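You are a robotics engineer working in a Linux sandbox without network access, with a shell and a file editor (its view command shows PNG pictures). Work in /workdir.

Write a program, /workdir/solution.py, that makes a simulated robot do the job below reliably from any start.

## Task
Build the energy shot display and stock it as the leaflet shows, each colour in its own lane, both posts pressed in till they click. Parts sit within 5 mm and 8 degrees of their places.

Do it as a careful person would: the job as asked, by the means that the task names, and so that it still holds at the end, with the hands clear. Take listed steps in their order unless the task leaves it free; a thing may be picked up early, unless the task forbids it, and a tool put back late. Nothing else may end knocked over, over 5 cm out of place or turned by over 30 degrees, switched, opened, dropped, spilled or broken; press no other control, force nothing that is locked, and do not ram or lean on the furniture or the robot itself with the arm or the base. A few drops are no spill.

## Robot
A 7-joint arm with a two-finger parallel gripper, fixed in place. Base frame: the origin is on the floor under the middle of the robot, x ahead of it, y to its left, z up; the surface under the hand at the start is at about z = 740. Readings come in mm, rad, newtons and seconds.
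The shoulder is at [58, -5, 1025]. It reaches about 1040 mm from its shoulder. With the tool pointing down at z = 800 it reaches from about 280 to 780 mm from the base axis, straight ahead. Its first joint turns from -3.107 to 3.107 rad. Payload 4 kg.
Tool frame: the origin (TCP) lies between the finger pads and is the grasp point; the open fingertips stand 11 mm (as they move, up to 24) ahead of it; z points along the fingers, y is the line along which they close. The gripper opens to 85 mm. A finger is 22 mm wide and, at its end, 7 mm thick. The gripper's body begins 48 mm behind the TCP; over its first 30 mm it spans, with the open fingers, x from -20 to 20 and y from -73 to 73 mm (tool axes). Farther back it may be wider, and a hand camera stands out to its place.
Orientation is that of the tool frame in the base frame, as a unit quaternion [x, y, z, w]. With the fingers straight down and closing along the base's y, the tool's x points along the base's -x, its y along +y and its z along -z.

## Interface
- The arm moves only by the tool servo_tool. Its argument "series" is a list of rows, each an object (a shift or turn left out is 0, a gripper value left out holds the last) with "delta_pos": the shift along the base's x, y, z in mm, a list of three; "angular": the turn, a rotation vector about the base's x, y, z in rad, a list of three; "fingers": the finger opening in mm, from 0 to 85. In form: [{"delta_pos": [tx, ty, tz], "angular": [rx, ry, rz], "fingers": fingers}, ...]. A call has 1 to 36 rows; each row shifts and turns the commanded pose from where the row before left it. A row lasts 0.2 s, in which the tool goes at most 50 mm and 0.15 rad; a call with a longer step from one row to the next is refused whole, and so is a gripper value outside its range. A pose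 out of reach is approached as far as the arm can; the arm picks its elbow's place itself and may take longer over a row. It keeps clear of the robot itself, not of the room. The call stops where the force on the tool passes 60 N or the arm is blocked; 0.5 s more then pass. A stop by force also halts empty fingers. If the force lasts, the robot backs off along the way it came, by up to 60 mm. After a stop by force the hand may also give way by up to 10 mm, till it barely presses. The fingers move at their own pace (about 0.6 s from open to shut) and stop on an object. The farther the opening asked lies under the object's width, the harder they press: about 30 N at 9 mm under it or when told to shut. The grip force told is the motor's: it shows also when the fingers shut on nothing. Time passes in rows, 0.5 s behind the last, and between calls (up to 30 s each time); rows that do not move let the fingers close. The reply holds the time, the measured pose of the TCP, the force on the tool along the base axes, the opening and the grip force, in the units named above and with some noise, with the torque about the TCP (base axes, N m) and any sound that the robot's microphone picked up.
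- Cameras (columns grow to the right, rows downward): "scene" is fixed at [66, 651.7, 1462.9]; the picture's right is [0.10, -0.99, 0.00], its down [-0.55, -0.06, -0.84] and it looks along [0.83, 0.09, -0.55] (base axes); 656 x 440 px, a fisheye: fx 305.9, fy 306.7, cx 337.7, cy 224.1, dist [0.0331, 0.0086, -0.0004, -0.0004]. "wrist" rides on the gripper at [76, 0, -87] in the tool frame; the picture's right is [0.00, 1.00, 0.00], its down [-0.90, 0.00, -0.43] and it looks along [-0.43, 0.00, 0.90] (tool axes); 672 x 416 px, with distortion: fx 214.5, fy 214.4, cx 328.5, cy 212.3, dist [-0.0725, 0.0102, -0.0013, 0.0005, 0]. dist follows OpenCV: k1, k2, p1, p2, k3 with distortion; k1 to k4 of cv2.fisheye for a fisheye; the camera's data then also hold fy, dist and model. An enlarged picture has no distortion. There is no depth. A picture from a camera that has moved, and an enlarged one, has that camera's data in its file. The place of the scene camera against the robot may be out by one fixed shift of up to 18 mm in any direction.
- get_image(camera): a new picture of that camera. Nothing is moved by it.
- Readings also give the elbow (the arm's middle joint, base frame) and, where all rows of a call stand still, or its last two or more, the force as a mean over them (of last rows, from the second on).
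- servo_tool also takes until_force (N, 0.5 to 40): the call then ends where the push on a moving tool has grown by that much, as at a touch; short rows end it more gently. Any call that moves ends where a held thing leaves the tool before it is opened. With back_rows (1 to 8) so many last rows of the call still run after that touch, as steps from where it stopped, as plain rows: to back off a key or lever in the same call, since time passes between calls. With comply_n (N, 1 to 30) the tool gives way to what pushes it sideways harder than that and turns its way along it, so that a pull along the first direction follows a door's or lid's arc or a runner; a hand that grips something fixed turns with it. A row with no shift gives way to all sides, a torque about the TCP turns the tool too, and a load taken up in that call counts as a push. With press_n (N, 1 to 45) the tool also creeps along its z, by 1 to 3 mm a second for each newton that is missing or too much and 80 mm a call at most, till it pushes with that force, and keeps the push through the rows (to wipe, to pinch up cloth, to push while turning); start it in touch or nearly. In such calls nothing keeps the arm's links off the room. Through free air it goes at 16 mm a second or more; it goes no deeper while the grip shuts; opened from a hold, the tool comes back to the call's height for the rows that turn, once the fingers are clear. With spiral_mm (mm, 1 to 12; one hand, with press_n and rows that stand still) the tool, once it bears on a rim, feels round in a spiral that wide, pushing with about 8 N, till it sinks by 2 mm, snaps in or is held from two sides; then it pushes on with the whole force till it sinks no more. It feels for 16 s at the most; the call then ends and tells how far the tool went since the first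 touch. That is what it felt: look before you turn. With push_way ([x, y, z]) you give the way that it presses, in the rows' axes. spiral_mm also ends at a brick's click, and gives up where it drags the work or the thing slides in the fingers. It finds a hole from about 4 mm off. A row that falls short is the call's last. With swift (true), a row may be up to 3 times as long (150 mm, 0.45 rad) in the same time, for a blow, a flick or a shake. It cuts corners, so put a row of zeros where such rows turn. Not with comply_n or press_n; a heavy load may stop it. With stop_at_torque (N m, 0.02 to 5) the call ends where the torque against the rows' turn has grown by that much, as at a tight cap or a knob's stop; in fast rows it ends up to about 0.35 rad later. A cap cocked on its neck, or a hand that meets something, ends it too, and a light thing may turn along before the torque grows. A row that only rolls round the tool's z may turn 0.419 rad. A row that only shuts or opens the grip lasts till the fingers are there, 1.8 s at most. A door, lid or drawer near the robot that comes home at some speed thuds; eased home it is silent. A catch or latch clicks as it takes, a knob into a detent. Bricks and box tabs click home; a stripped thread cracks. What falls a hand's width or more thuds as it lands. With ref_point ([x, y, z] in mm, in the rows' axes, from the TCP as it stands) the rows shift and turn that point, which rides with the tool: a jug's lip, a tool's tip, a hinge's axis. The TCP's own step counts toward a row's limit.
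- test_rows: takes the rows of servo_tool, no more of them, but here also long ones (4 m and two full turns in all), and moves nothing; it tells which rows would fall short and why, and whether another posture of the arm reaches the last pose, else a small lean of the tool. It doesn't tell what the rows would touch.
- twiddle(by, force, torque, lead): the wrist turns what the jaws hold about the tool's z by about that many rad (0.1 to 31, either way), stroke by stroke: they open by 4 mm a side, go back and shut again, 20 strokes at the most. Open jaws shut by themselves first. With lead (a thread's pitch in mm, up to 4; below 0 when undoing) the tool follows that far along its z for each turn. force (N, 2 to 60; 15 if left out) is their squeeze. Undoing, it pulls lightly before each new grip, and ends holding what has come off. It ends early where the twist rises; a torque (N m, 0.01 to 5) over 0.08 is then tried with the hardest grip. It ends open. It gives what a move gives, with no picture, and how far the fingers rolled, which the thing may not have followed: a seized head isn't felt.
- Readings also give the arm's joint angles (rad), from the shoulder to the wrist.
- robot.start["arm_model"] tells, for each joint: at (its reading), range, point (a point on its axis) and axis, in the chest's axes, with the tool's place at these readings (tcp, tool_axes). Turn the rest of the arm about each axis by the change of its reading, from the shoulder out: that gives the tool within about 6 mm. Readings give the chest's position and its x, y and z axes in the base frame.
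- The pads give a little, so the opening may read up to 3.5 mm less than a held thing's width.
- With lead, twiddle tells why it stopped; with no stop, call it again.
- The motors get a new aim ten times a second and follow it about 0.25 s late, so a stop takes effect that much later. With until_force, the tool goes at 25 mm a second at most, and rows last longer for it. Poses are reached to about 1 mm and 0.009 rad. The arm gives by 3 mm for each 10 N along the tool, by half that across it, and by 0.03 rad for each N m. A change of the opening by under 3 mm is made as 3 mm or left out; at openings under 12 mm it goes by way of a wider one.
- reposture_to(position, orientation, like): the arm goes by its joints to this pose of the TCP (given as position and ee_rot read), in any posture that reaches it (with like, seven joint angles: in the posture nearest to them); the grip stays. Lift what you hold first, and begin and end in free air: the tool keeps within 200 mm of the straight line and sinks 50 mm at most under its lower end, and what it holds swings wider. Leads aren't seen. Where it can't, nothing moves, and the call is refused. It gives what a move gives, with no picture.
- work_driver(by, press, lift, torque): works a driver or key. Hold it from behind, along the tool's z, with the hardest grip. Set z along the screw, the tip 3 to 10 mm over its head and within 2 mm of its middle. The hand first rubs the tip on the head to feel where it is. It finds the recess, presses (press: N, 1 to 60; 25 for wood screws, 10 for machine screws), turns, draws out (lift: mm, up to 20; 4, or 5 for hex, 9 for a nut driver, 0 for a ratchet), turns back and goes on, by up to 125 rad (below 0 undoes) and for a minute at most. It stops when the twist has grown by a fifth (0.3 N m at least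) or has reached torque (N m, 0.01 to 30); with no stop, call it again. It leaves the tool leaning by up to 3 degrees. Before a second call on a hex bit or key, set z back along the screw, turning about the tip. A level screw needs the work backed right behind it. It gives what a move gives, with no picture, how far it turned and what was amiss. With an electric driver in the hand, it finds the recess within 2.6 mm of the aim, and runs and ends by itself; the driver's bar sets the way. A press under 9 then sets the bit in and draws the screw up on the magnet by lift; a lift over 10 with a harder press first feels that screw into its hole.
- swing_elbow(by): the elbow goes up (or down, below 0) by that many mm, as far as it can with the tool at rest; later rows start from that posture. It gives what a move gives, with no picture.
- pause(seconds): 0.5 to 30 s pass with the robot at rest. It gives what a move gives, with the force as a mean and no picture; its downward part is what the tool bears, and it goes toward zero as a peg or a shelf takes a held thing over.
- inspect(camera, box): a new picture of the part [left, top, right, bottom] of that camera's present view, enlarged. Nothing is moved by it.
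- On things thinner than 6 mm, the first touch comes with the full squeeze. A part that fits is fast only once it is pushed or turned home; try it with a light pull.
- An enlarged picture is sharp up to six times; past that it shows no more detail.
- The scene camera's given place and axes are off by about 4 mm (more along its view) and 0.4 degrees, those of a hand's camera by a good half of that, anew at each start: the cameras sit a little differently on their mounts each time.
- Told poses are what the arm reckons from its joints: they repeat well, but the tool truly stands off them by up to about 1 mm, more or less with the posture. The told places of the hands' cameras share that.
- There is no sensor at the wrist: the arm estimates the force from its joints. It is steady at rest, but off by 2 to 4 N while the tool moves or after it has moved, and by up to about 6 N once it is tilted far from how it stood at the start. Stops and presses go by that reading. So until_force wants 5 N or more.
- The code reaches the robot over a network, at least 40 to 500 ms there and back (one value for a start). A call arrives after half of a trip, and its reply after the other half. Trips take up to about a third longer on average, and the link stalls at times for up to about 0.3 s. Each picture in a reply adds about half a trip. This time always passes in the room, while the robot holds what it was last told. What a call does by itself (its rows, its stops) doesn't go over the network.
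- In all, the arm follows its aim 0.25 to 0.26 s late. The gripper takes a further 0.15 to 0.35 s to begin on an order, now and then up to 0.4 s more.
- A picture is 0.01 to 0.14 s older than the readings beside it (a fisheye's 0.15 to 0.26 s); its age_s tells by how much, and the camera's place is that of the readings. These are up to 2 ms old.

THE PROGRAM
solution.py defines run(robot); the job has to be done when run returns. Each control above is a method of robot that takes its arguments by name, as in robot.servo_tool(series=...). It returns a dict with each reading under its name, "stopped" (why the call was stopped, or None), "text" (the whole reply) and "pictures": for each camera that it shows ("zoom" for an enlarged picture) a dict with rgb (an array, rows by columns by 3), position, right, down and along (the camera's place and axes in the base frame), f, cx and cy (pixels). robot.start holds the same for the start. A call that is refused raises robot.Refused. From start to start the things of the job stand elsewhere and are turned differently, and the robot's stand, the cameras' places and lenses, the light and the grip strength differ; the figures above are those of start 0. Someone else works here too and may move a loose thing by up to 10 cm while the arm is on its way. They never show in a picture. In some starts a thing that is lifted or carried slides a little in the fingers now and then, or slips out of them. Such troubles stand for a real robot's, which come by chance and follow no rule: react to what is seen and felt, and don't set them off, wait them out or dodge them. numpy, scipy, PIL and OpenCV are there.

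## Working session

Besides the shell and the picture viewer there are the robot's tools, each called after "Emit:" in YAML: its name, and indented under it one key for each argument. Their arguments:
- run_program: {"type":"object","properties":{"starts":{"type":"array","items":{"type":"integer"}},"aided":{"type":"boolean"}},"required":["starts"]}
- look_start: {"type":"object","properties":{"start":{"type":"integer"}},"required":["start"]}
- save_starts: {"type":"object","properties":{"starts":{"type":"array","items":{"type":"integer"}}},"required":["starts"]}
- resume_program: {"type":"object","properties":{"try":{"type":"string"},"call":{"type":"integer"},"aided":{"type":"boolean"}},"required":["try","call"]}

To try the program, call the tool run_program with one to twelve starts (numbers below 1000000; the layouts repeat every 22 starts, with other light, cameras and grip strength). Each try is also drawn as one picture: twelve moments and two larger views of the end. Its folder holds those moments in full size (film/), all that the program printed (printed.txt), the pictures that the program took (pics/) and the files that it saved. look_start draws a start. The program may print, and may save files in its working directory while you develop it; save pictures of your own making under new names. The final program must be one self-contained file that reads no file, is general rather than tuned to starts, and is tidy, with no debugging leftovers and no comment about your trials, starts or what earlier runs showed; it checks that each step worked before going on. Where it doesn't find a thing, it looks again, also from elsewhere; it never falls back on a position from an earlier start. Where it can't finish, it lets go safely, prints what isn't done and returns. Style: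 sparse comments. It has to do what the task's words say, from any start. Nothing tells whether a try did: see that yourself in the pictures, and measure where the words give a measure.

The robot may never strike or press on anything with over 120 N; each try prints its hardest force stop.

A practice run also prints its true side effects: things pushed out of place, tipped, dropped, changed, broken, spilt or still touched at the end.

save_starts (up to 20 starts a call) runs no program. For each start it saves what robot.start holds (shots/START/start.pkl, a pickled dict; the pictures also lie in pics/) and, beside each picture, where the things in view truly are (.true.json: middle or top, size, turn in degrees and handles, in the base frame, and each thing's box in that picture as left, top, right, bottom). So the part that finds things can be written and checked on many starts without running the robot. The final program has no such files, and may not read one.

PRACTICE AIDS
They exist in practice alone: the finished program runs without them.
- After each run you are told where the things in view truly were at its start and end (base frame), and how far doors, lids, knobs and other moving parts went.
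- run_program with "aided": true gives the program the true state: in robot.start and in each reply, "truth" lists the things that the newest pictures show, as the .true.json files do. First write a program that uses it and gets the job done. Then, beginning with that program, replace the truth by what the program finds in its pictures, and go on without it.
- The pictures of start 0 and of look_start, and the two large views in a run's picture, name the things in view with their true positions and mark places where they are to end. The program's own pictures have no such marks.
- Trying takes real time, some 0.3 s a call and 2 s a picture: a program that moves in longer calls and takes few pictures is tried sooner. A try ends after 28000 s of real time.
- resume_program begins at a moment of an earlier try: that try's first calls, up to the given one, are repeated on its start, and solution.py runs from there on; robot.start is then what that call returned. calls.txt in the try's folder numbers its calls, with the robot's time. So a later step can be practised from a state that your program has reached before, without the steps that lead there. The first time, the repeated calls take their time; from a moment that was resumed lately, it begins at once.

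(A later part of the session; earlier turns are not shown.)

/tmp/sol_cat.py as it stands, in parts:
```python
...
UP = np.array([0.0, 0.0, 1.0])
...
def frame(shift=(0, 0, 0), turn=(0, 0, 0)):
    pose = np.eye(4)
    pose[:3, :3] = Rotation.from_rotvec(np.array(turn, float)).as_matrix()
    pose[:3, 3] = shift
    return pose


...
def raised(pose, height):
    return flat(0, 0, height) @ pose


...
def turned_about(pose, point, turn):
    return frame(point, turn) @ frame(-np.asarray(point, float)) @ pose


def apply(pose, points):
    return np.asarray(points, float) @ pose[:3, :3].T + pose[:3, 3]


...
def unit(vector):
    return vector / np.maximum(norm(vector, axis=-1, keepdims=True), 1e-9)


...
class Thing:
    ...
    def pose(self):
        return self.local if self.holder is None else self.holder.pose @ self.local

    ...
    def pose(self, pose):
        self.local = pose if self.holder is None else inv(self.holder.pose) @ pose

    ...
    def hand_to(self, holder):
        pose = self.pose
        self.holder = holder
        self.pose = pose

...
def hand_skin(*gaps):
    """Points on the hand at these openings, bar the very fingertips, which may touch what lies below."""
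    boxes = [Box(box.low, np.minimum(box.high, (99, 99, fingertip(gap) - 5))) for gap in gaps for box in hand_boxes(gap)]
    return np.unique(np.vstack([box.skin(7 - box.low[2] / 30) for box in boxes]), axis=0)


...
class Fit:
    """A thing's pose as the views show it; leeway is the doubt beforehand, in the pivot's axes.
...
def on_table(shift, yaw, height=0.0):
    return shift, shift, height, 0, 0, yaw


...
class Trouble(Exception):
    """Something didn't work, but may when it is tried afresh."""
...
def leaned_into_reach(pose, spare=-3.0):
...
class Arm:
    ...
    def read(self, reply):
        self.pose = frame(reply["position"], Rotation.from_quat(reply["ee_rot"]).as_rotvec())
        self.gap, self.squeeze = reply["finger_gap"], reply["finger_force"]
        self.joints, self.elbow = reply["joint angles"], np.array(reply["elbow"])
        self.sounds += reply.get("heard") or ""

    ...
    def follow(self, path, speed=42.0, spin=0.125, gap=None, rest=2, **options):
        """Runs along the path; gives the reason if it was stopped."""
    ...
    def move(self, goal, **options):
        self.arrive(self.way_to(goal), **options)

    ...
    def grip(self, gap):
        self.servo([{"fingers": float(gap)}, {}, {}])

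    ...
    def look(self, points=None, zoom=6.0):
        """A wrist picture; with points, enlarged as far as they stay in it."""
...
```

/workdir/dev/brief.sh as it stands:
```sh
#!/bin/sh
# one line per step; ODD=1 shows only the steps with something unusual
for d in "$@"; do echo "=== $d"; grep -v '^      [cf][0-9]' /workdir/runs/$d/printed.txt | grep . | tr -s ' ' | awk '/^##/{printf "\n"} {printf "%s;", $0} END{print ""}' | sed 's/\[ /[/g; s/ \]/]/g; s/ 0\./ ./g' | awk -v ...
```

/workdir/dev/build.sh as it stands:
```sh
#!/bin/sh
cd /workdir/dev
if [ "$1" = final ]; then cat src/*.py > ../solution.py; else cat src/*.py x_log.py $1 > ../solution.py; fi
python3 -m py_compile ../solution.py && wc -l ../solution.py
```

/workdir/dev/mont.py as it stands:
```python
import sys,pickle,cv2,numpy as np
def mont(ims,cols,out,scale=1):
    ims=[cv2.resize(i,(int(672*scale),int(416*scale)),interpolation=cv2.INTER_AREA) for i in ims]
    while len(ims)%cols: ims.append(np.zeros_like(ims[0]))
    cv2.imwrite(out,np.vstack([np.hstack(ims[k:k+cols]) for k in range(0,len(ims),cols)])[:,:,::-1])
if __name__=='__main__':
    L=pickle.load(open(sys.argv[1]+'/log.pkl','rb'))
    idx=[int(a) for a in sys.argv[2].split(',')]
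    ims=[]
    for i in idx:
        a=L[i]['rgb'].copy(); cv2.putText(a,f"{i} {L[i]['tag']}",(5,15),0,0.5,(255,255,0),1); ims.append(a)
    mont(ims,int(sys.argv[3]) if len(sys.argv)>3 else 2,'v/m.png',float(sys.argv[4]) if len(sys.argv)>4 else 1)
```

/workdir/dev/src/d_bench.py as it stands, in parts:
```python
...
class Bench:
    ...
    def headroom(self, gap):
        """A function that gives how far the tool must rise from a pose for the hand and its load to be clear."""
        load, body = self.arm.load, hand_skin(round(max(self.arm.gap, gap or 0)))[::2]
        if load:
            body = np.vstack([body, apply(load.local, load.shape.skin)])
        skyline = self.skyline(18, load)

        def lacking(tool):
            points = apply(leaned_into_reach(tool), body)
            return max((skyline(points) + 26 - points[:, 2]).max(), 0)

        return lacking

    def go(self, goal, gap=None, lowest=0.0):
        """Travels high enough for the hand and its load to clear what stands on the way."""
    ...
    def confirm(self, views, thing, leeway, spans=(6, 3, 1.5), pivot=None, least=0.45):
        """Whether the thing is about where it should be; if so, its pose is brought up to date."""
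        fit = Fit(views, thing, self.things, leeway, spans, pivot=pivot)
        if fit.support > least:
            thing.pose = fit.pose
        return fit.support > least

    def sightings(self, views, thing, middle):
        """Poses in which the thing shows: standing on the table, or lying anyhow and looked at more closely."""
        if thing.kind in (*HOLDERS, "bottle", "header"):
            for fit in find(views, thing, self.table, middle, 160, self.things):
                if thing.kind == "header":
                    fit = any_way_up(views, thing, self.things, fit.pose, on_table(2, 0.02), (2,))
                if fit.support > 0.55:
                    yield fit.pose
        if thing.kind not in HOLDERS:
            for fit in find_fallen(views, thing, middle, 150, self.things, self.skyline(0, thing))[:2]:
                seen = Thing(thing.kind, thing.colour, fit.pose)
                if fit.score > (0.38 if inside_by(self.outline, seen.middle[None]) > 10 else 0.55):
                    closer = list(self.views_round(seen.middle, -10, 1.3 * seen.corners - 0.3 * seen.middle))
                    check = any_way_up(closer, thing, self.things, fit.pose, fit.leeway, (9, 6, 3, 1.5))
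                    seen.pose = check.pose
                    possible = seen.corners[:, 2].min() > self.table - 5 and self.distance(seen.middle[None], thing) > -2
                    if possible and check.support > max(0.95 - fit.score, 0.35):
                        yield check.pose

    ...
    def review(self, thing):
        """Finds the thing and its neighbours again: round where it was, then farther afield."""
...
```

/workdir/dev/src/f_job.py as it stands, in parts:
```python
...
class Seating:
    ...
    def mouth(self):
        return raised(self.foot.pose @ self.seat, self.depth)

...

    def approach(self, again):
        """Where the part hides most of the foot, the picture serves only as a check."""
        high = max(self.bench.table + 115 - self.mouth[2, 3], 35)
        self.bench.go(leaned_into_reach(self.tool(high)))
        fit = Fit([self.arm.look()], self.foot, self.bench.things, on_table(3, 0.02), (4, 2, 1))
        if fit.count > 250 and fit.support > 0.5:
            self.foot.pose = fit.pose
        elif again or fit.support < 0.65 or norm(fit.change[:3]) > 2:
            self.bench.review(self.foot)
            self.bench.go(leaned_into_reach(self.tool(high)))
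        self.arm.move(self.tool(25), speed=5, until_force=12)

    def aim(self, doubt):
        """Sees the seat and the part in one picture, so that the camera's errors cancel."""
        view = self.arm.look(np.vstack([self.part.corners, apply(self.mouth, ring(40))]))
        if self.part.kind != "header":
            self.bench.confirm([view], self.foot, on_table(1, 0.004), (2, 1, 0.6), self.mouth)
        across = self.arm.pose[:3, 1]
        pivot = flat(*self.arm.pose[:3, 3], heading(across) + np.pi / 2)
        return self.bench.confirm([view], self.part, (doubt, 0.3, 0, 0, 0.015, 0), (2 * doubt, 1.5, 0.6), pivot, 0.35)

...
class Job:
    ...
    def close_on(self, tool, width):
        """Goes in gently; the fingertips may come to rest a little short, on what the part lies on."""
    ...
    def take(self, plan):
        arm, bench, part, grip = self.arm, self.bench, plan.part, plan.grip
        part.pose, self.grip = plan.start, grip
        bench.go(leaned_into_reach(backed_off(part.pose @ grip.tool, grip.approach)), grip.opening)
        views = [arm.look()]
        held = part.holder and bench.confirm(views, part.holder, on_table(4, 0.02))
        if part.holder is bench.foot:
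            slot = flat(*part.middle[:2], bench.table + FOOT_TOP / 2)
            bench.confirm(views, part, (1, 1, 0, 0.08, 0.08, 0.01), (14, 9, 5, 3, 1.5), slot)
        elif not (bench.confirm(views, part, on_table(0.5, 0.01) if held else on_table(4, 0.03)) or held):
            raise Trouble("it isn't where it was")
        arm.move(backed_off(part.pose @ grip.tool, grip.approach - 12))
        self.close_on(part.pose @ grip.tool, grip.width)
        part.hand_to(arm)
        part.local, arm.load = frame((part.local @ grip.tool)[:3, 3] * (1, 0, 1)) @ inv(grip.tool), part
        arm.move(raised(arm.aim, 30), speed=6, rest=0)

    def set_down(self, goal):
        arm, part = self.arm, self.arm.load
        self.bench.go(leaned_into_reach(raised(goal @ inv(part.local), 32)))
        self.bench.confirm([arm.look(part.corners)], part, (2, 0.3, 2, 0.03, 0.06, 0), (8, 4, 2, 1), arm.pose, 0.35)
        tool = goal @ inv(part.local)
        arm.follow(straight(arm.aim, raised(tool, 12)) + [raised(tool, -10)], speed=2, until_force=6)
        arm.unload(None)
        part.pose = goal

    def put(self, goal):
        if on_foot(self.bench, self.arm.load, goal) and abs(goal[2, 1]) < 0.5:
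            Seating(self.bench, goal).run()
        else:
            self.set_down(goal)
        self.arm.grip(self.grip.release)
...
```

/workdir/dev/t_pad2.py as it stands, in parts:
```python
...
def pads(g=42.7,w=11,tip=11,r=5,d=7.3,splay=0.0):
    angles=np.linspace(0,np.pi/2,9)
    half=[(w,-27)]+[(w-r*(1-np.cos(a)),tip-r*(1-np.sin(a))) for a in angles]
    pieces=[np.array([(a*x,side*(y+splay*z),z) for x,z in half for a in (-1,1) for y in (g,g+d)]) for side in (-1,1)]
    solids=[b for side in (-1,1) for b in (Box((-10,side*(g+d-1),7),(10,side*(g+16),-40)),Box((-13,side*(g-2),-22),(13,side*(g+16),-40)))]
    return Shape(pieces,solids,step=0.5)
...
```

```bash
cd /workdir/dev && cat > ed.py <<'E'
def sub(p,a,b):
    p='/workdir/dev/src/'+p; s=open(p).read(); assert s.count(a)==1,(p,a,s.count(a)); open(p,'w').write(s.replace(a,b))
E
python3 - <<'E'
from ed import sub
sub('d_bench.py','''        """A function that gives how far the tool must rise from a pose for the hand and its load to be clear."""
        load, body = self.arm.load, hand_skin(round(max(self.arm.gap, gap or 0)))[::2]
        if load:
            body = np.vstack([body, apply(load.local, load.shape.skin)])
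''','''        """A function that gives how far the tool must rise to be clear, with a load that may swing."""
        load, body = self.arm.load, hand_skin(round(max(self.arm.gap, gap or 0)))[::2]
        for swing in (-0.08, 0.08) if load else ():
            body = np.vstack([body, apply(frame(turn=(0, swing, 0)) @ load.local, load.shape.skin)])
''')
sub('d_bench.py','''    def sightings(self''','''    def find_in_hand(self, view):
        """Brings the load's pose up to date, if it has slid or swung between the pads."""
        tool, part = self.arm.pose, self.arm.load
        guesses = [raised(tool, -slide) @ frame(turn=(0, swing, 0)) @ part.local
                   for slide, swing in product((0, 10), (0, -0.1, 0.1, -0.2, 0.2))]
        fits = [Fit([view], part, self.things, (2, 0.3, 3, 0.02, 0.05, 0), (8, 4, 2, 1), guess, tool)
                for guess in guesses]
        best = max(fits, key=lambda fit: fit.support + 0.15 * (fit is fits[0]))
        if best.support > 0.35:
            part.pose = best.pose

    def sightings(self''')
sub('f_job.py','''        self.bench.confirm([arm.look(part.corners)], part, (2, 0.3, 2, 0.03, 0.06, 0), (8, 4, 2, 1), arm.pose, 0.35)
''','''        self.bench.find_in_hand(arm.look(part.corners))
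''')
s=open('src/f_job.py').read()
a=s.index("    def approach(self"); b=s.index("    def aim(self")
s=s[:a]+'''    def approach(self, again):
        """Where the part hides most of the foot, the picture serves only as a check."""
        high = max(self.bench.table + 115 - self.mouth[2, 3], 45)
        self.bench.go(leaned_into_reach(self.tool(high)))
        view = self.arm.look()
        if Fit([view], self.part, self.bench.things, (1, 1, 1, 0.01, 0.01, 0), (3, 2, 1)).support < 0.35:
            self.bench.find_in_hand(view)
        fit = Fit([view], self.foot, self.bench.things, on_table(3, 0.02), (4, 2, 1))
        if fit.count > 250 and fit.support > 0.5:
            self.foot.pose = fit.pose
        elif again or fit.support < 0.6:
            self.bench.review(self.foot)
            self.bench.go(leaned_into_reach(self.tool(high)))
        self.arm.move(self.tool(high), speed=10, rest=0)
        self.arm.move(self.tool(25), speed=5, until_force=12)

'''+s[b:]
open('src/f_job.py','w').write(s)
sub('f_job.py','''        self.close_on(part.pose @ grip.tool, grip.width)
        part.hand_to(arm)
        part.local, arm.load = frame((part.local @ grip.tool)[:3, 3] * (1, 0, 1)) @ inv(grip.tool), part
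        arm.move(raised(arm.aim, 30), speed=6, rest=0)
''','''        self.close_on(part.pose @ grip.tool, grip.width)
        part.hand_to(arm)
        part.local, arm.load = frame((part.local @ grip.tool)[:3, 3] * (1, 0, 1)) @ inv(grip.tool), part
        if holder and holder.kind == "stand":
            self.draw_from(holder)
        else:
            arm.move(raised(arm.aim, 30), speed=6, rest=0)

    def draw_from(self, stand):
        """The light stand wedges on a post if its far end sags, so the post is leaned towards that end."""
        arm, start, base = self.arm, self.arm.aim, self.arm.load.pose[:3, 3]
        for lean in (0.025, 0.05, 0, 0.075):
            leaned = turned_about(start, base, lean * unit(np.cross(UP, stand.middle - base)))
            arm.follow([leaned, raised(leaned, 30)], speed=3, spin=0.02)
            if self.bench.confirm([arm.look()], stand, on_table(2, 0.03), (4, 2.5, 1.5), least=0.4):
                return
            arm.follow([leaned], speed=3, until_force=8)
        raise Trouble("the stand clings to it")
''')
sub('f_job.py','''        part.pose, self.grip = plan.start, grip
''','''        part.pose, self.grip, holder = plan.start, grip, part.holder
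''')
sub('f_job.py','''        held = part.holder and bench.confirm(views, part.holder, on_table(4, 0.02))
        if part.holder is bench.foot:''','''        held = holder and bench.confirm(views, holder, on_table(4, 0.02))
        if holder is bench.foot:''')
E
./build.sh
```

```text
1853 ../solution.py
```

Emit:
run_program:
  starts: [66,67,68,69,70,71,72,73]

```text
start 66: the program ran to its end; ended at 886 s after 409 calls; force stops 0; side effects: none; picture: runs/027_start66/film.png
truly, at the start (base frame, mm): display foot middle [493.0, 165.0, 754.0], turned -91.0 degrees; lane divider middle [443.0, 554.0, 773.0], turned -6.0 degrees; lane divider middle [438.0, 504.0, 773.0], turned -6.0 degrees; lane divider middle [433.0, 455.0, 773.0], turned -6.0 degrees; lane divider middle [428.0, 405.0, 773.0], turned -6.0 degrees; yellow panel middle [550.0, 468.0, 786.0], turned -96.0 degrees; header sign middle [326.0, 149.0, 765.0], turned 98.0 degrees; orange price tag middle [291.0, 494.0, 770.0], turned -96.0 degrees; orange shot bottle middle [438.0, -329.0, 787.0], turned -22.0 degrees; orange shot bottle middle [334.0, -264.0, 787.0], turned 1.0 degrees; orange shot bottle middle [611.0, -347.0, 787.0], turned -1.0 degrees; green price tag middle [317.0, 403.0, 770.0], turned -96.0 degrees; green shot bottle middle [674.0, -100.0, 787.0], turned -159.0 degrees; green shot bottle middle [709.0, 104.0, 787.0], turned -75.0 degrees; green shot bottle middle [314.0, -201.0, 787.0], turned -2.0 degrees; purple price tag middle [335.0, 578.0, 770.0], turned -96.0 degrees
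truly, at the end (base frame, mm): display foot middle [493.0, 165.0, 754.0], turned -91.0 degrees; lane divider middle [487.0, 45.0, 774.0], turned -1.0 degrees; lane divider middle [489.0, 125.0, 774.0], turned -1.0 degrees; lane divider middle [490.0, 205.0, 774.0], turned -1.0 degrees; lane divider middle [493.0, 286.0, 774.0], turned -1.0 degrees; yellow panel middle [571.0, 163.0, 787.0], turned -91.0 degrees; header sign middle [582.0, 164.0, 906.0], turned 89.0 degrees; orange price tag middle [405.0, 248.0, 771.0], turned 89.0 degrees; orange shot bottle middle [537.0, 244.0, 793.0], turned -38.0 degrees; orange shot bottle middle [491.0, 246.0, 793.0], turned 165.0 degrees; orange shot bottle middle [445.0, 247.0, 793.0], turned 12.0 degrees; green price tag middle [403.0, 168.0, 771.0], turned 89.0 degrees; green shot bottle middle [536.0, 164.0, 793.0], turned -116.0 degrees; green shot bottle middle [443.0, 167.0, 793.0], turned -46.0 degrees; green shot bottle middle [489.0, 165.0, 793.0], turned 117.0 degrees; purple price tag middle [401.0, 88.0, 771.0], turned 89.0 degrees
                                                                                                                                                                                                                                                                                                                                                                                                                                                                                                                                                                                                                                                                                                                                                                                                                                                                                                                                                                                                                                                                                                                                                                                                                                                                                                                                            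                                                                                                                                                                                                                                                                                                                                                                                                                                                                                                                                                                                                                                                                                                                                                                                                                                                                                                                                                                                                                                                                                                                                                                                                                                                      .

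start 67: the program ran to its end; ended at 1409 s after 604 calls; force stops 0; side effects: none; picture: runs/027_start67/film.png
truly, at the start (base frame, mm): display foot middle [417.0, 511.0, 750.0], turned 120.0 degrees; lane divider middle [64.0, 755.0, 769.0], turned 39.0 degrees; lane divider middle [96.0, 716.0, 769.0], turned 39.0 degrees; lane divider middle [127.0, 677.0, 769.0], turned 39.0 degrees; lane divider middle [159.0, 638.0, 769.0], turned 39.0 degrees; yellow panel middle [201.0, 769.0, 782.0], turned -51.0 degrees; header sign middle [308.0, 366.0, 761.0], turned 133.0 degrees; orange price tag middle [-1.0, 605.0, 766.0], turned -51.0 degrees; orange shot bottle middle [432.0, 129.0, 783.0], turned -70.0 degrees; orange shot bottle middle [720.0, 136.0, 783.0], turned -126.0 degrees; orange shot bottle middle [573.0, 314.0, 783.0], turned 102.0 degrees; green price tag middle [82.0, 559.0, 766.0], turned -51.0 degrees; green shot bottle middle [557.0, 215.0, 783.0], turned -40.0 degrees; green shot bottle middle [491.0, 279.0, 783.0], turned -83.0 degrees; green shot bottle middle [592.0, 58.0, 783.0], turned 18.0 degrees; purple price tag middle [-29.0, 696.0, 766.0], turned -51.0 degrees
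truly, at the end (base frame, mm): display foot middle [417.0, 511.0, 750.0], turned 120.0 degrees; lane divider middle [360.0, 616.0, 770.0], turned 30.0 degrees; lane divider middle [401.0, 548.0, 770.0], turned 30.0 degrees; lane divider middle [441.0, 479.0, 770.0], turned 30.0 degrees; lane divider middle [482.0, 409.0, 770.0], turned 30.0 degrees; yellow panel middle [349.0, 471.0, 783.0], turned 120.0 degrees; header sign middle [341.0, 467.0, 902.0], turned 120.0 degrees; orange price tag middle [536.0, 488.0, 767.0], turned -60.0 degrees; orange shot bottle middle [461.0, 443.0, 789.0], turned 153.0 degrees; orange shot bottle middle [501.0, 467.0, 789.0], turned -96.0 degrees; orange shot bottle middle [421.0, 421.0, 789.0], turned 53.0 degrees; green price tag middle [495.0, 557.0, 767.0], turned -60.0 degrees; green shot bottle middle [461.0, 537.0, 789.0], turned -39.0 degrees; green shot bottle middle [421.0, 513.0, 789.0], turned 38.0 degrees; green shot bottle middle [382.0, 490.0, 789.0], turned -11.0 degrees; purple price tag middle [455.0, 626.0, 767.0], turned -60.0 degrees
                                                                                                                                                                                                                                                                                                                                                                                                                                                                                                                                                                                                                                                                                                                                                                                                                                                                                                                                                                                                                                                                                                                                                                                                                                                                                                                                        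                                                                                                                                                                                                                                                                                                                                                                                                                                                                                                                                                                                                                                                                                                                                                                                                                                                                                                                                                                                                                                                                                                                                                                                                                                                          .

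start 68: the program ran to its end; ended at 839 s after 397 calls; force stops 0; side effects: none; picture: runs/027_start68/film.png
truly, at the start (base frame, mm): display foot middle [427.0, 307.0, 751.0], turned -48.0 degrees; lane divider middle [153.0, 610.0, 770.0], turned 57.0 degrees; lane divider middle [195.0, 583.0, 770.0], turned 57.0 degrees; lane divider middle [237.0, 556.0, 770.0], turned 57.0 degrees; lane divider middle [279.0, 528.0, 770.0], turned 57.0 degrees; yellow panel middle [279.0, 666.0, 783.0], turned -33.0 degrees; header sign middle [307.0, 164.0, 762.0], turned -50.0 degrees; orange price tag middle [137.0, 448.0, 767.0], turned -33.0 degrees; orange shot bottle middle [835.0, 53.0, 784.0], turned -56.0 degrees; orange shot bottle middle [540.0, 148.0, 784.0], turned -142.0 degrees; orange shot bottle middle [613.0, 389.0, 784.0], turned -174.0 degrees; green price tag middle [230.0, 429.0, 767.0], turned -33.0 degrees; green shot bottle middle [461.0, 58.0, 784.0], turned 176.0 degrees; green shot bottle middle [740.0, 5.0, 784.0], turned -104.0 degrees; green shot bottle middle [636.0, 184.0, 784.0], turned 82.0 degrees; purple price tag middle [82.0, 525.0, 767.0], turned -33.0 degrees
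truly, at the end (base frame, mm): display foot middle [427.0, 307.0, 751.0], turned -48.0 degrees; lane divider middle [505.0, 216.0, 771.0], turned 42.0 degrees; lane divider middle [451.0, 275.0, 771.0], turned 42.0 degrees; lane divider middle [398.0, 335.0, 771.0], turned 42.0 degrees; lane divider middle [344.0, 394.0, 771.0], turned 42.0 degrees; yellow panel middle [486.0, 361.0, 784.0], turned -48.0 degrees; header sign middle [493.0, 366.0, 903.0], turned -48.0 degrees; orange price tag middle [306.0, 306.0, 768.0], turned 132.0 degrees; orange shot bottle middle [337.0, 333.0, 790.0], turned 17.0 degrees; orange shot bottle middle [370.0, 365.0, 790.0], turned -25.0 degrees; orange shot bottle middle [405.0, 395.0, 790.0], turned 153.0 degrees; green price tag middle [360.0, 247.0, 768.0], turned 132.0 degrees; green shot bottle middle [425.0, 304.0, 790.0], turned 112.0 degrees; green shot bottle middle [390.0, 275.0, 790.0], turned -106.0 degrees; green shot bottle middle [459.0, 335.0, 790.0], turned 78.0 degrees; purple price tag middle [414.0, 188.0, 768.0], turned 132.0 degrees
                                                                                                                                                                                                                                                                                                                                                                                                                                                                                                                                                                                                                                                                                                                                                                                                                                                                                                                                                                                                                                                                                                                                                                                                                                                                                                                                       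                                                                                                                                                                                                                                                                                                                                                                                                                                                                                                                                                                                                                                                                                                                                                                                                                                                                                                                                                                                                                                                                                                                                                                                                                                                           .

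start 69: the program ran to its end; ended at 866 s after 395 calls; force stops 0; side effects: none; picture: runs/027_start69/film.png
truly, at the start (base frame, mm): display foot middle [426.0, 320.0, 745.0], turned -43.0 degrees; lane divider middle [85.0, 644.0, 764.0], turned 51.0 degrees; lane divider middle [124.0, 612.0, 764.0], turned 51.0 degrees; lane divider middle [163.0, 581.0, 764.0], turned 51.0 degrees; lane divider middle [201.0, 549.0, 764.0], turned 51.0 degrees; yellow panel middle [216.0, 685.0, 777.0], turned -39.0 degrees; header sign middle [256.0, 217.0, 756.0], turned 118.0 degrees; orange price tag middle [52.0, 484.0, 761.0], turned -39.0 degrees; orange shot bottle middle [497.0, -4.0, 778.0], turned -10.0 degrees; orange shot bottle middle [766.0, 260.0, 778.0], turned -104.0 degrees; orange shot bottle middle [648.0, 411.0, 778.0], turned 96.0 degrees; green price tag middle [142.0, 456.0, 761.0], turned -39.0 degrees; green shot bottle middle [551.0, -122.0, 778.0], turned -72.0 degrees; green shot bottle middle [632.0, 246.0, 778.0], turned -133.0 degrees; green shot bottle middle [759.0, 149.0, 778.0], turned -104.0 degrees; purple price tag middle [6.0, 567.0, 761.0], turned -39.0 degrees
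truly, at the end (base frame, mm): display foot middle [426.0, 320.0, 745.0], turned -43.0 degrees; lane divider middle [512.0, 236.0, 765.0], turned 47.0 degrees; lane divider middle [454.0, 290.0, 765.0], turned 47.0 degrees; lane divider middle [395.0, 345.0, 765.0], turned 47.0 degrees; lane divider middle [336.0, 399.0, 765.0], turned 47.0 degrees; yellow panel middle [479.0, 377.0, 778.0], turned -43.0 degrees; header sign middle [487.0, 385.0, 897.0], turned -42.0 degrees; orange price tag middle [306.0, 308.0, 762.0], turned 137.0 degrees; orange shot bottle middle [365.0, 372.0, 784.0], turned 128.0 degrees; orange shot bottle middle [334.0, 338.0, 784.0], turned -42.0 degrees; orange shot bottle middle [397.0, 405.0, 784.0], turned 144.0 degrees; green price tag middle [365.0, 254.0, 762.0], turned 137.0 degrees; green shot bottle middle [424.0, 317.0, 784.0], turned -129.0 degrees; green shot bottle middle [455.0, 351.0, 784.0], turned -145.0 degrees; green shot bottle middle [393.0, 284.0, 784.0], turned -117.0 degrees; purple price tag middle [424.0, 200.0, 762.0], turned 137.0 degrees
                                                                                                                                                                                                                                                                                                                                                                                                                                                                                                                                                                                                                                                                                                                                                                                                                                                                                                                                                                                                                                                                                                                                                                                                                                                                                                                                   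                                                                                                                                                                                                                                                                                                                                                                                                                                                                                                                                                                                                                                                                                                                                                                                                                                                                                                                                                                                                                                                                                                                                                                                                                                                               .

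start 70: the program ran to its end; ended at 1035 s after 404 calls; force stops 0; side effects: none; picture: runs/027_start70/film.png
truly, at the start (base frame, mm): display foot middle [391.0, 399.0, 750.0], turned -51.0 degrees; lane divider middle [139.0, 720.0, 769.0], turned 42.0 degrees; lane divider middle [173.0, 683.0, 769.0], turned 42.0 degrees; lane divider middle [206.0, 646.0, 769.0], turned 42.0 degrees; lane divider middle [240.0, 609.0, 769.0], turned 42.0 degrees; yellow panel middle [274.0, 742.0, 782.0], turned -48.0 degrees; header sign middle [221.0, 263.0, 761.0], turned -48.0 degrees; orange price tag middle [83.0, 566.0, 766.0], turned -48.0 degrees; orange shot bottle middle [486.0, 76.0, 783.0], turned -131.0 degrees; orange shot bottle middle [568.0, 31.0, 783.0], turned -16.0 degrees; orange shot bottle middle [739.0, 22.0, 783.0], turned -65.0 degrees; green price tag middle [168.0, 525.0, 766.0], turned -48.0 degrees; green shot bottle middle [742.0, 380.0, 783.0], turned 96.0 degrees; green shot bottle middle [549.0, 488.0, 783.0], turned -30.0 degrees; green shot bottle middle [410.0, 192.0, 783.0], turned 170.0 degrees; purple price tag middle [49.0, 655.0, 766.0], turned -48.0 degrees
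truly, at the end (base frame, mm): display foot middle [391.0, 399.0, 750.0], turned -51.0 degrees; lane divider middle [139.0, 720.0, 769.0], turned 42.0 degrees; lane divider middle [173.0, 683.0, 769.0], turned 42.0 degrees; lane divider middle [206.0, 646.0, 769.0], turned 42.0 degrees; lane divider middle [275.0, 527.0, 738.0], turned 44.0 degrees; yellow panel middle [451.0, 448.0, 783.0], turned 129.0 degrees; header sign middle [221.0, 263.0, 761.0], turned -48.0 degrees; orange price tag middle [83.0, 566.0, 766.0], turned -48.0 degrees; orange shot bottle middle [486.0, 76.0, 783.0], turned -131.0 degrees; orange shot bottle middle [568.0, 31.0, 783.0], turned -16.0 degrees; orange shot bottle middle [739.0, 22.0, 783.0], turned -65.0 degrees; green price tag middle [168.0, 525.0, 766.0], turned -48.0 degrees; green shot bottle middle [742.0, 380.0, 783.0], turned 96.0 degrees; green shot bottle middle [549.0, 488.0, 783.0], turned -30.0 degrees; green shot bottle middle [410.0, 192.0, 783.0], turned 170.0 degrees; purple price tag middle [49.0, 655.0, 766.0], turned -48.0 degrees
                                                                                                                                                                                                                                                                                                                                                                                                                                                                                                                                                                                                                                                                                                                                                                                                                                                                                                                                                                                                                                                                                                                                                                                                                                                                                                                                           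                                                                                                                                                                                                                                                                                                                                                                                                                                                                                                                                                                                                                                                                                                                                                                                                                                                                                                                                                                                                                                                                                                                                                                                                                                                       .

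start 71: the program ran to its end; ended at 1047 s after 480 calls; force stops 0; side effects: none; picture: runs/027_start71/film.png
truly, at the start (base frame, mm): display foot middle [500.0, 115.0, 763.0], turned -173.0 degrees; lane divider middle [490.0, 563.0, 782.0], turned 6.0 degrees; lane divider middle [495.0, 513.0, 782.0], turned 6.0 degrees; lane divider middle [500.0, 464.0, 782.0], turned 6.0 degrees; lane divider middle [505.0, 414.0, 782.0], turned 6.0 degrees; yellow panel middle [612.0, 500.0, 795.0], turned -84.0 degrees; header sign middle [315.0, 126.0, 774.0], turned -83.0 degrees; orange price tag middle [353.0, 474.0, 779.0], turned -84.0 degrees; orange shot bottle middle [619.0, -238.0, 796.0], turned -111.0 degrees; orange shot bottle middle [323.0, -92.0, 796.0], turned -12.0 degrees; orange shot bottle middle [399.0, -155.0, 796.0], turned 115.0 degrees; green price tag middle [397.0, 390.0, 779.0], turned -84.0 degrees; green shot bottle middle [389.0, -87.0, 796.0], turned 177.0 degrees; green shot bottle middle [626.0, -33.0, 796.0], turned 24.0 degrees; green shot bottle middle [720.0, -29.0, 796.0], turned -139.0 degrees; purple price tag middle [379.0, 565.0, 779.0], turned -84.0 degrees
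truly, at the end (base frame, mm): display foot middle [500.0, 115.0, 763.0], turned -173.0 degrees; lane divider middle [381.0, 106.0, 783.0], turned 97.0 degrees; lane divider middle [460.0, 115.0, 783.0], turned 97.0 degrees; lane divider middle [539.0, 124.0, 783.0], turned 97.0 degrees; lane divider middle [619.0, 133.0, 783.0], turned 97.0 degrees; yellow panel middle [510.0, 38.0, 796.0], turned 7.0 degrees; header sign middle [511.0, 28.0, 915.0], turned -173.0 degrees; orange price tag middle [570.0, 215.0, 780.0], turned 7.0 degrees; orange shot bottle middle [575.0, 175.0, 802.0], turned -60.0 degrees; orange shot bottle middle [580.0, 129.0, 802.0], turned 10.0 degrees; orange shot bottle middle [584.0, 83.0, 802.0], turned -163.0 degrees; green price tag middle [490.0, 205.0, 780.0], turned 7.0 degrees; green shot bottle middle [500.0, 119.0, 802.0], turned -116.0 degrees; green shot bottle middle [505.0, 75.0, 802.0], turned 91.0 degrees; green shot bottle middle [495.0, 164.0, 802.0], turned -86.0 degrees; purple price tag middle [410.0, 196.0, 780.0], turned 7.0 degrees
                                                                                                                                                                                                                                                                                                                                                                                                                                                                                                                                                                                                                                                                                                                                                                                                                                                                                                                                                                                                                                                                                                                                                                                                                                                                                                                                                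                                                                                                                                                                                                                                                                                                                                                                                                                                                                                                                                                                                                                                                                                                                                                                                                                                                                                                                                                                                                                                                                                                                                                                                                                                                  .

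start 72: the program ran to its end; ended at 934 s after 435 calls; force stops 0; side effects: none; picture: runs/027_start72/film.png
truly, at the start (base frame, mm): display foot middle [646.0, 48.0, 757.0], turned 5.0 degrees; lane divider middle [468.0, 453.0, 776.0], turned -4.0 degrees; lane divider middle [464.0, 403.0, 776.0], turned -4.0 degrees; lane divider middle [460.0, 353.0, 776.0], turned -4.0 degrees; lane divider middle [456.0, 303.0, 776.0], turned -4.0 degrees; yellow panel middle [577.0, 369.0, 789.0], turned -94.0 degrees; header sign middle [308.0, 8.0, 768.0], turned -87.0 degrees; orange price tag middle [317.0, 389.0, 773.0], turned -94.0 degrees; orange shot bottle middle [449.0, 179.0, 790.0], turned 22.0 degrees; orange shot bottle middle [565.0, -199.0, 790.0], turned -37.0 degrees; orange shot bottle middle [532.0, -365.0, 790.0], turned -61.0 degrees; green price tag middle [346.0, 298.0, 773.0], turned -94.0 degrees; green shot bottle middle [731.0, -178.0, 790.0], turned 121.0 degrees; green shot bottle middle [425.0, -24.0, 790.0], turned -124.0 degrees; green shot bottle middle [456.0, -415.0, 790.0], turned 6.0 degrees; purple price tag middle [359.0, 474.0, 773.0], turned -94.0 degrees
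truly, at the end (base frame, mm): display foot middle [646.0, 48.0, 757.0], turned 5.0 degrees; lane divider middle [766.0, 53.0, 777.0], turned -85.0 degrees; lane divider middle [686.0, 47.0, 777.0], turned -85.0 degrees; lane divider middle [607.0, 40.0, 777.0], turned -85.0 degrees; lane divider middle [527.0, 33.0, 777.0], turned -85.0 degrees; yellow panel middle [640.0, 125.0, 790.0], turned -175.0 degrees; header sign middle [638.0, 134.0, 909.0], turned -175.0 degrees; orange price tag middle [575.0, -49.0, 774.0], turned -175.0 degrees; orange shot bottle middle [567.0, 37.0, 796.0], turned -3.0 degrees; orange shot bottle middle [563.0, 83.0, 796.0], turned 28.0 degrees; orange shot bottle middle [570.0, -8.0, 796.0], turned -49.0 degrees; green price tag middle [654.0, -42.0, 774.0], turned -175.0 degrees; green shot bottle middle [650.0, -3.0, 796.0], turned -159.0 degrees; green shot bottle middle [646.0, 44.0, 796.0], turned -44.0 degrees; green shot bottle middle [642.0, 89.0, 796.0], turned -4.0 degrees; purple price tag middle [733.0, -36.0, 774.0], turned -175.0 degrees
                                                                                                                                                                                                                                                                                                                                                                                                                                                                                                                                                                                                                                                                                                                                                                                                                                                                                                                                                                                                                                                                                                                                                                                                                                                                                                                                            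                                                                                                                                                                                                                                                                                                                                                                                                                                                                                                                                                                                                                                                                                                                                                                                                                                                                                                                                                                                                                                                                                                                                                                                                                                                      .

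start 73: the program ran to its end; ended at 1091 s after 461 calls; force stops 0; side effects: none; picture: runs/027_start73/film.png
truly, at the start (base frame, mm): display foot middle [508.0, 32.0, 760.0], turned 91.0 degrees; lane divider middle [513.0, 421.0, 779.0], turned -12.0 degrees; lane divider middle [502.0, 372.0, 779.0], turned -12.0 degrees; lane divider middle [491.0, 323.0, 779.0], turned -12.0 degrees; lane divider middle [481.0, 274.0, 779.0], turned -12.0 degrees; yellow panel middle [609.0, 323.0, 792.0], turned -102.0 degrees; header sign middle [334.0, -6.0, 771.0], turned -96.0 degrees; orange price tag middle [355.0, 379.0, 776.0], turned -102.0 degrees; orange shot bottle middle [268.0, -125.0, 793.0], turned 100.0 degrees; orange shot bottle middle [381.0, -181.0, 793.0], turned -26.0 degrees; orange shot bottle middle [691.0, -436.0, 793.0], turned -123.0 degrees; green price tag middle [370.0, 286.0, 776.0], turned -102.0 degrees; green shot bottle middle [659.0, -133.0, 793.0], turned -116.0 degrees; green shot bottle middle [501.0, -171.0, 793.0], turned -130.0 degrees; green shot bottle middle [690.0, -354.0, 793.0], turned -106.0 degrees; purple price tag middle [408.0, 457.0, 776.0], turned -102.0 degrees
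truly, at the end (base frame, mm): display foot middle [508.0, 32.0, 760.0], turned 91.0 degrees; lane divider middle [510.0, 152.0, 780.0], turned 1.0 degrees; lane divider middle [512.0, 72.0, 780.0], turned 1.0 degrees; lane divider middle [513.0, -8.0, 780.0], turned 1.0 degrees; lane divider middle [515.0, -87.0, 780.0], turned 1.0 degrees; yellow panel middle [430.0, 31.0, 793.0], turned -89.0 degrees; header sign middle [420.0, 30.0, 912.0], turned -89.0 degrees; orange price tag middle [600.0, -46.0, 777.0], turned -89.0 degrees; orange shot bottle middle [513.0, -49.0, 799.0], turned 42.0 degrees; orange shot bottle middle [468.0, -49.0, 799.0], turned -40.0 degrees; orange shot bottle middle [559.0, -46.0, 799.0], turned -77.0 degrees; green price tag middle [598.0, 34.0, 777.0], turned -89.0 degrees; green shot bottle middle [466.0, 31.0, 799.0], turned -130.0 degrees; green shot bottle middle [512.0, 32.0, 799.0], turned -24.0 degrees; green shot bottle middle [558.0, 32.0, 799.0], turned -49.0 degrees; purple price tag middle [597.0, 114.0, 777.0], turned -89.0 degrees
                                                                                                                                                                                                                                                                                                                                                                                                                                                                                                                                                                                                                                                                                                                                                                                                                                                                                                                                                                                                                                                                                                                                                                                                                                                                                                                                                    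                                                                                                                                                                                                                                                                                                                                                                                                                                                                                                                                                                                                                                                                                                                                                                                                                                                                                                                                                                                                                                                                                                                                                                                                                                              .
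```

```bash
cd /workdir && ODD=1 W=900 dev/brief.sh $(cd runs; ls -d 027_*) | grep -v "^## c[0-9]* red header; he .9.; touch [-.01]*.; he .9.; down [^;]*;The"; for d in runs/027_*; do dev/brief.sh $(basename $d) | grep "grey post" | grep -o "st \.[0-9]*[ d.0-9]*" | tr '\n' ' '; echo; done
```

```text
=== 027_start66
## c277 orange tag; ra .94; ta .96; fo .83; ta .42; down [0.1 -0.3 -16.5]; touch .4; fo .85; ta .97; down [0.2 .2 -22.3];
## c388 red header; he .99; touch .8; he 1.00; down [-0.3 . -15.6];The display is built and stocked.;cpu 70 clock 885.7; .;
=== 027_start67
## c132 orange bottle; bo .84;orange bottle: it slipped out of the fingers; looking again; REVIEW c141 orange bottle; fo .91; he .86; bo .84; bo .71; bo .65; bo .10; FALLEN0 orange bottle .77/0.86 .72/0.87 .70/0.88; at [535. 256. 753.] [0. 1. .]; PLAN ; DRAG c159; REVIEW c164 orange bottle; bo .88; bo .66; bo .67; st .89; bo .26 d8.3; FALLEN1 orange bottle .80/0.90 .80/0.90 .74/0.90; at [512. 248. 753.] [0. 1. -0.]; PLAN ; DRAG c183; REVIEW c189 orange bottle; he .82; bo .89; bo .74; bo .74; st .86; bo .09 d2.1; FALLEN2 orange bottle .84/0.93 .84/0.93 .79/0.93; at [451. 184. 753.] [0. 1. -0.]; PLAN 5 6 0; bo .93; SETDOWN c216 [0. -1. . 753.]; PLAN 6 0; bo .91 d1.8; SETDOWN c229 [0. . 1. 736.];orange bottle: the hand met something; looking again; SETDOWN c231 [0. -1. . 753.]; REVIEW c238 orange bottle; he .90; bo .83; bo .83; st .89; bo .94 d2.7; at [458. 189. 753.] [0. -1. .]; PLAN 5 0; 
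## c436 purple tag; ra .91; ta .80;purple tag: it slipped out of the fingers; looking again; REVIEW c445 purple tag; ra .93; ta .15; FALLEN3 purple tag .66/0.84 .65/0.84 .48/0.61; at [65. 599. 781.] [-0.99 .13 .02]; PLAN ; DRAG c463;purple tag: no grip gets at it; looking again; REVIEW c463 purple tag; ra .96; ta .47; FALLEN4 purple tag .62/0.82 .61/0.82 .41/0.49; at [65. 599. 780.] [-0.99 .12 .04]; PLAN ; DRAG c481;purple tag: no grip gets at it; looking again; REVIEW c481 purple tag; ra .96; ta .53; FALLEN5 purple tag .62/0.83 .61/0.83 .40/0.48; at [64. 600. 780.] [-0.99 .13 .05]; PLAN ; DRAG c499;purple tag: no grip gets at it; looking again; REVIEW c499 purple tag; ra .96; ta .52; FALLEN6 purple tag .63/0.85 .62/0.85 .43/0.53; at [66. 602. 784.] [0. . 1.]; ta .67 d2.3; fo .79; ta .53; down [-0.1 1.3 -19.3];
=== 027_start68
## c327 grey post; st .70; po .70; st .78; fo .67; po .49; down [-0. -0.2 -20.8]; press True;
=== 027_start69
=== 027_start70
## c53 white divider; ra .86; di 1.00;white divider: it slipped out of the fingers; looking again; REVIEW c63 white divider; fo .93; ra .89; di .21 d2.3; FALLEN0 white divider .92/1.00 .89/1.00 .87/1.00; at [275. 532. 738.] [0. 1. -0.]; PLAN ; DRAG c81; REVIEW c85 white divider; fo .95; ra .91; di .33 d5.6; FALLEN1 white divider .93/1.00 .92/1.00 .87/1.00; at [266. 521. 738.] [-0. 1. .]; PLAN ; DRAG c104; REVIEW c108 white divider; fo .95; ra .92; di .11 d4.7; FALLEN2 white divider .94/0.99 .94/0.99 .86/0.99; at [278. 530. 738.] [-0. 1. .]; PLAN ; DRAG c127; REVIEW c131 white divider; fo .94; ra .92; di .44 d6.3; FALLEN3 white divider .93/1.00 .92/1.00 .87/1.00; at [268. 522. 738.] [-0. 1. .]; PLAN ; DRAG c150; REVIEW c154 white divider; fo .96; ra .93; di .11 d2.9; FALLEN4 white divider .94/1.00 .93/1.00 .85/1.00; at [279.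 533. 738.] [0. 1. .]; PLAN ; DRAG c172; REVIEW c176 white divide
=== 027_start71
## c326 grey post; st .77; po .70; st .82; fo .66; po .47; down [0.8 .6 -20.7]; press True;
## c345 grey post; st .77; po .77; st .79; fo .81; po .35; down [0.3 .1 -0.4]; REVIEW c366 black foot; fo .92; at [501. 116. 763.] [0. . 1.]; touch -0.2; fo .90; po .52 d1.3; down [-0.1 .1 -0.8]; REVIEW c390 black foot; fo .94; at [501. 116. 763.] [0. . 1.]; touch .1; fo .80; po .60; down [1.2 -0.3 -0.3]; REVIEW c414 black foot; fo .91; at [501. 116. 763.] [0. . 1.]; touch .1; fo .80; po .62; down [-0.1 1. -21.]; press True; REVIEW c436 black foot; fo .94; at [501. 116. 763.] [0. . 1.];
## c447 red header; he .14 d1.4;red header: it isn't where it was; looking again; REVIEW c450 red header; fo .95; he .52; at [315. 126. 774.] [0. . 1.]; he .99; touch .8; he .97; down [-0.6 .7 -15.8];The display is built and stocked.;cpu 75 clock 1047.2; .;
=== 027_start72
## c92 white divider; ra .97; di 1.00;white divider: it slipped out of the fingers; looking again; REVIEW c102 white divider; ra .87; di .25; FALLEN0 white divider .87/0.97 .85/0.97 .82/0.99; at [459. 368. 765.] [0. 1. .]; PLAN 7 4; di .96; SETDOWN c127 [-1. . . 807.9]; di .90 d1.3; touch -1.3; fo .88; di .97; down [-0.3 -0.2 -21.7];
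## c384 grey post; st .74; po .76; st .65 d1.7; fo .57; po .48; down [1.3 -0.4 -20.3]; press True; REVIEW c404 black foot; fo .98; at [645. 49. 757.] [0. . 1.];
## c414 red header; he .92; touch 2.0; he 1.00; down [0.1 -0.7 -16.];The display is built and stocked.;cpu 85 clock 934.1; .;
=== 027_start73
## c166 purple bottle; bo .72; fo .90; bo .47; down [0.5 -0.3 -17.8]; touch -4.1; fo .90; bo .70 d1.3; down [-0.2 .3 -22.];
## c259 green bottle; bo .71; fo .73; bo .38; down [-0.3 -0.2 -17.9]; touch -3.7; fo .82; bo .76; down [-0.6 -0.9 -21.9];
## c288 purple bottle; bo .73; fo .89; bo .47; down [0.7 -0.4 -18.6]; touch -3.4; fo .88; bo .66; down [0.3 .2 -21.9];
## c384 grey post; st .68 d1.4; po .77; st .79; fo .88; po .61; down [-0.1 .3 -17.4]; REVIEW c405 black foot; fo .95; at [507. 31. 759.] [0. . 1.]; touch -3.4; fo .85; po .60 d4.0; down [-0. -0.2 -20.9]; press True; REVIEW c430 black foot; fo .87; at [507. 31. 759.] [0. . 1.];
st .78 st .80 st .67 st .82 d1.4 
st .69 st .78 st .77 st .85 
st .70 st .78 st .80 st .85 d1.7 
st .79 d1.3 st .94 st .78 st .61 

st .77 st .82 st .77 st .79 
st .72 st .78 st .74 st .65 d1.7 
st .79 st .86 st .68 d1.4 st .79 
```

```bash
cd /workdir; W=4000 dev/brief.sh 027_start67 | grep c132 | cut -c880-; W=4000 dev/brief.sh 027_start70 | tail -1 | rev | cut -c1-300 | rev; cat dev/t_replan.py; cat dev/t_dbg.py; cd dev; python3 - <<'E'
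import replay,cv2,numpy as np
from mont import mont
ims=[]
for r,i in (('027:70',68),('027:70',77),('027:67',456),('027:67',459),('027:67',519),('027:67',578)):
    L=replay.load(r)
    while not L[i][2]['pictures']: i+=1
    im=np.uint8(255*(cv2.imread(list(L[i][2]['pictures'].values())[0]['file'])[:,:,::-1]/255)**.75).copy(); cv2.putText(im,f'{r} c{i}',(5,15),0,0.5,(255,255,0),1); ims.append(im)
mont(ims,2,'/workdir/v/m.png',0.85)
E
```

```text
0. -1. .]; PLAN 5 0; bo .91; SETDOWN c254 [0. . 1. 736.]; bo .88 d3.2; fo .90; bo .89; down [-0.3 -0.5 -22.];
"""chain of moves for each saved fallen case"""
from t_fallen import *
def chain(a):
    c,V,b,th,T=case(*a); f='/tmp/pose_%s_%d.pkl'%a
    if not os.path.exists(f):
        g=find_fallen(V,th,c['middle'],150,b.things,b.skyline(0,th))[0]; pickle.dump((g.pose,g.score),open(f,'wb'))
    th.pose,sc=pickle.load(open(f,'rb'))
    if sc<0.48: return ''
    b.things=[t for t in b.things if t is th or t.kind in ('leaflet',)+HOLDERS or t.corners[:,2].min()<b.table+32]
    j=Job.__new__(Job); j.bench=b; j.arm=b.arm; out='%s#%d %s'%(a[0][1:],a[1],th.kind[:3]); t0=time.time()
    free=[s for s in j.leaflet_steps() if s[:2]==(th.kind,th.colour) and all(t is th or norm(t.pose[:3,3]-(b.foot.pose@s.seat)[:3,3])>5 for t in b.things[1:])]
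    for i in range(6):
        plans=j.next_moves([th],free[0],0)
        if not plans:
            try: p,s=way_out(b,th,26 if th.kind=='bottle' else 12)
            except Trouble: return out+' NONE(d0 %.0f)'%b.distance(th.skin,th).min()
            th.pose=frame(s)@th.pose; out+=' D%.0f>%.0f'%(norm(s),b.distance(th.skin,th).min())
            if abs(th.pose[2,1])<0.99: break
            continue
        plan=plans[0]
        out+=' %s%.0f'%('S' if len(plans)==1 else 'ELU'[np.abs(plan.goal[2,:3]).argmax()],plan.cost)
        if len(plans)==1: break
        th.pose=plan.goal
    return out+'(%d)'%(time.time()-t0)
if __name__=='__main__':
    C=allcases(sys.argv[1])
    for a in sys.argv:
        if a.startswith('only='): C=[c for c in C if '%s#%d'%(c[0][1:],c[1]) in a[5:].split(',')]
    for r in mp.Pool(2).imap_unordered(chain,C,1):
        if r: print(r,end='; ',flush=True)
from t_fallen import *
def load(r,i):
    c,V,b,th,T=case(r,i); th.pose,sc=pickle.load(open('/tmp/pose_%s_%d.pkl'%(r,i),'rb'))
    b.things=[t for t in b.things if t is th or t.kind in ('leaflet',)+HOLDERS or t.corners[:,2].min()<b.table+32]
    return b,th
def planview(b,th,label):
    im=np.full((330,330,3),255,np.uint8); f=lambda p:np.int32((p[:,:2]-th.middle[:2])*(0.7,-0.7)+165)
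    cv2.polylines(im,[f(b.outline)],True,(0,200,0))
    for t in b.things: cv2.polylines(im,[cv2.convexHull(f(t.corners))],True,(0,0,255) if t is th else (0,0,0))
    cv2.line(im,(165,165),tuple(f(SHOULDER[None])[0].tolist()),(255,200,0))
    cv2.putText(im,label+' %.2f'%th.pose[2,1],(3,14),0,0.5,(255,0,0),1); return im
if __name__=='__main__':
    ims=[]
    for r,i in (('015:2',1),('015:7',1),('015:7',2),('018:3',4),('015:6',6),('018:9',3)):
        b,th=load(r,i); ims.append(planview(b,th,'%s#%d'%(r,i)))
    cv2.imwrite('/workdir/v/m.png',np.vstack([np.hstack(ims[:3]),np.hstack(ims[3:])]))
    for g in grips_of('bottle',True):
        if g.approach==55:
            for p in twins('bottle',th.pose):
                t=p@g.tool
                if t[2,2]<-0.4 and reach_cost(t)<99 and g.tool[2,2]<-0.4: print(g.cost,g.tool[:3,3],round(g.tool[2,2],2),round(t[2,1],2),round(reach_cost(t),1),round(room_cost(b,th,t,(34,48),-2),1))bash: rev: command not found
bash: rev: command not found
```

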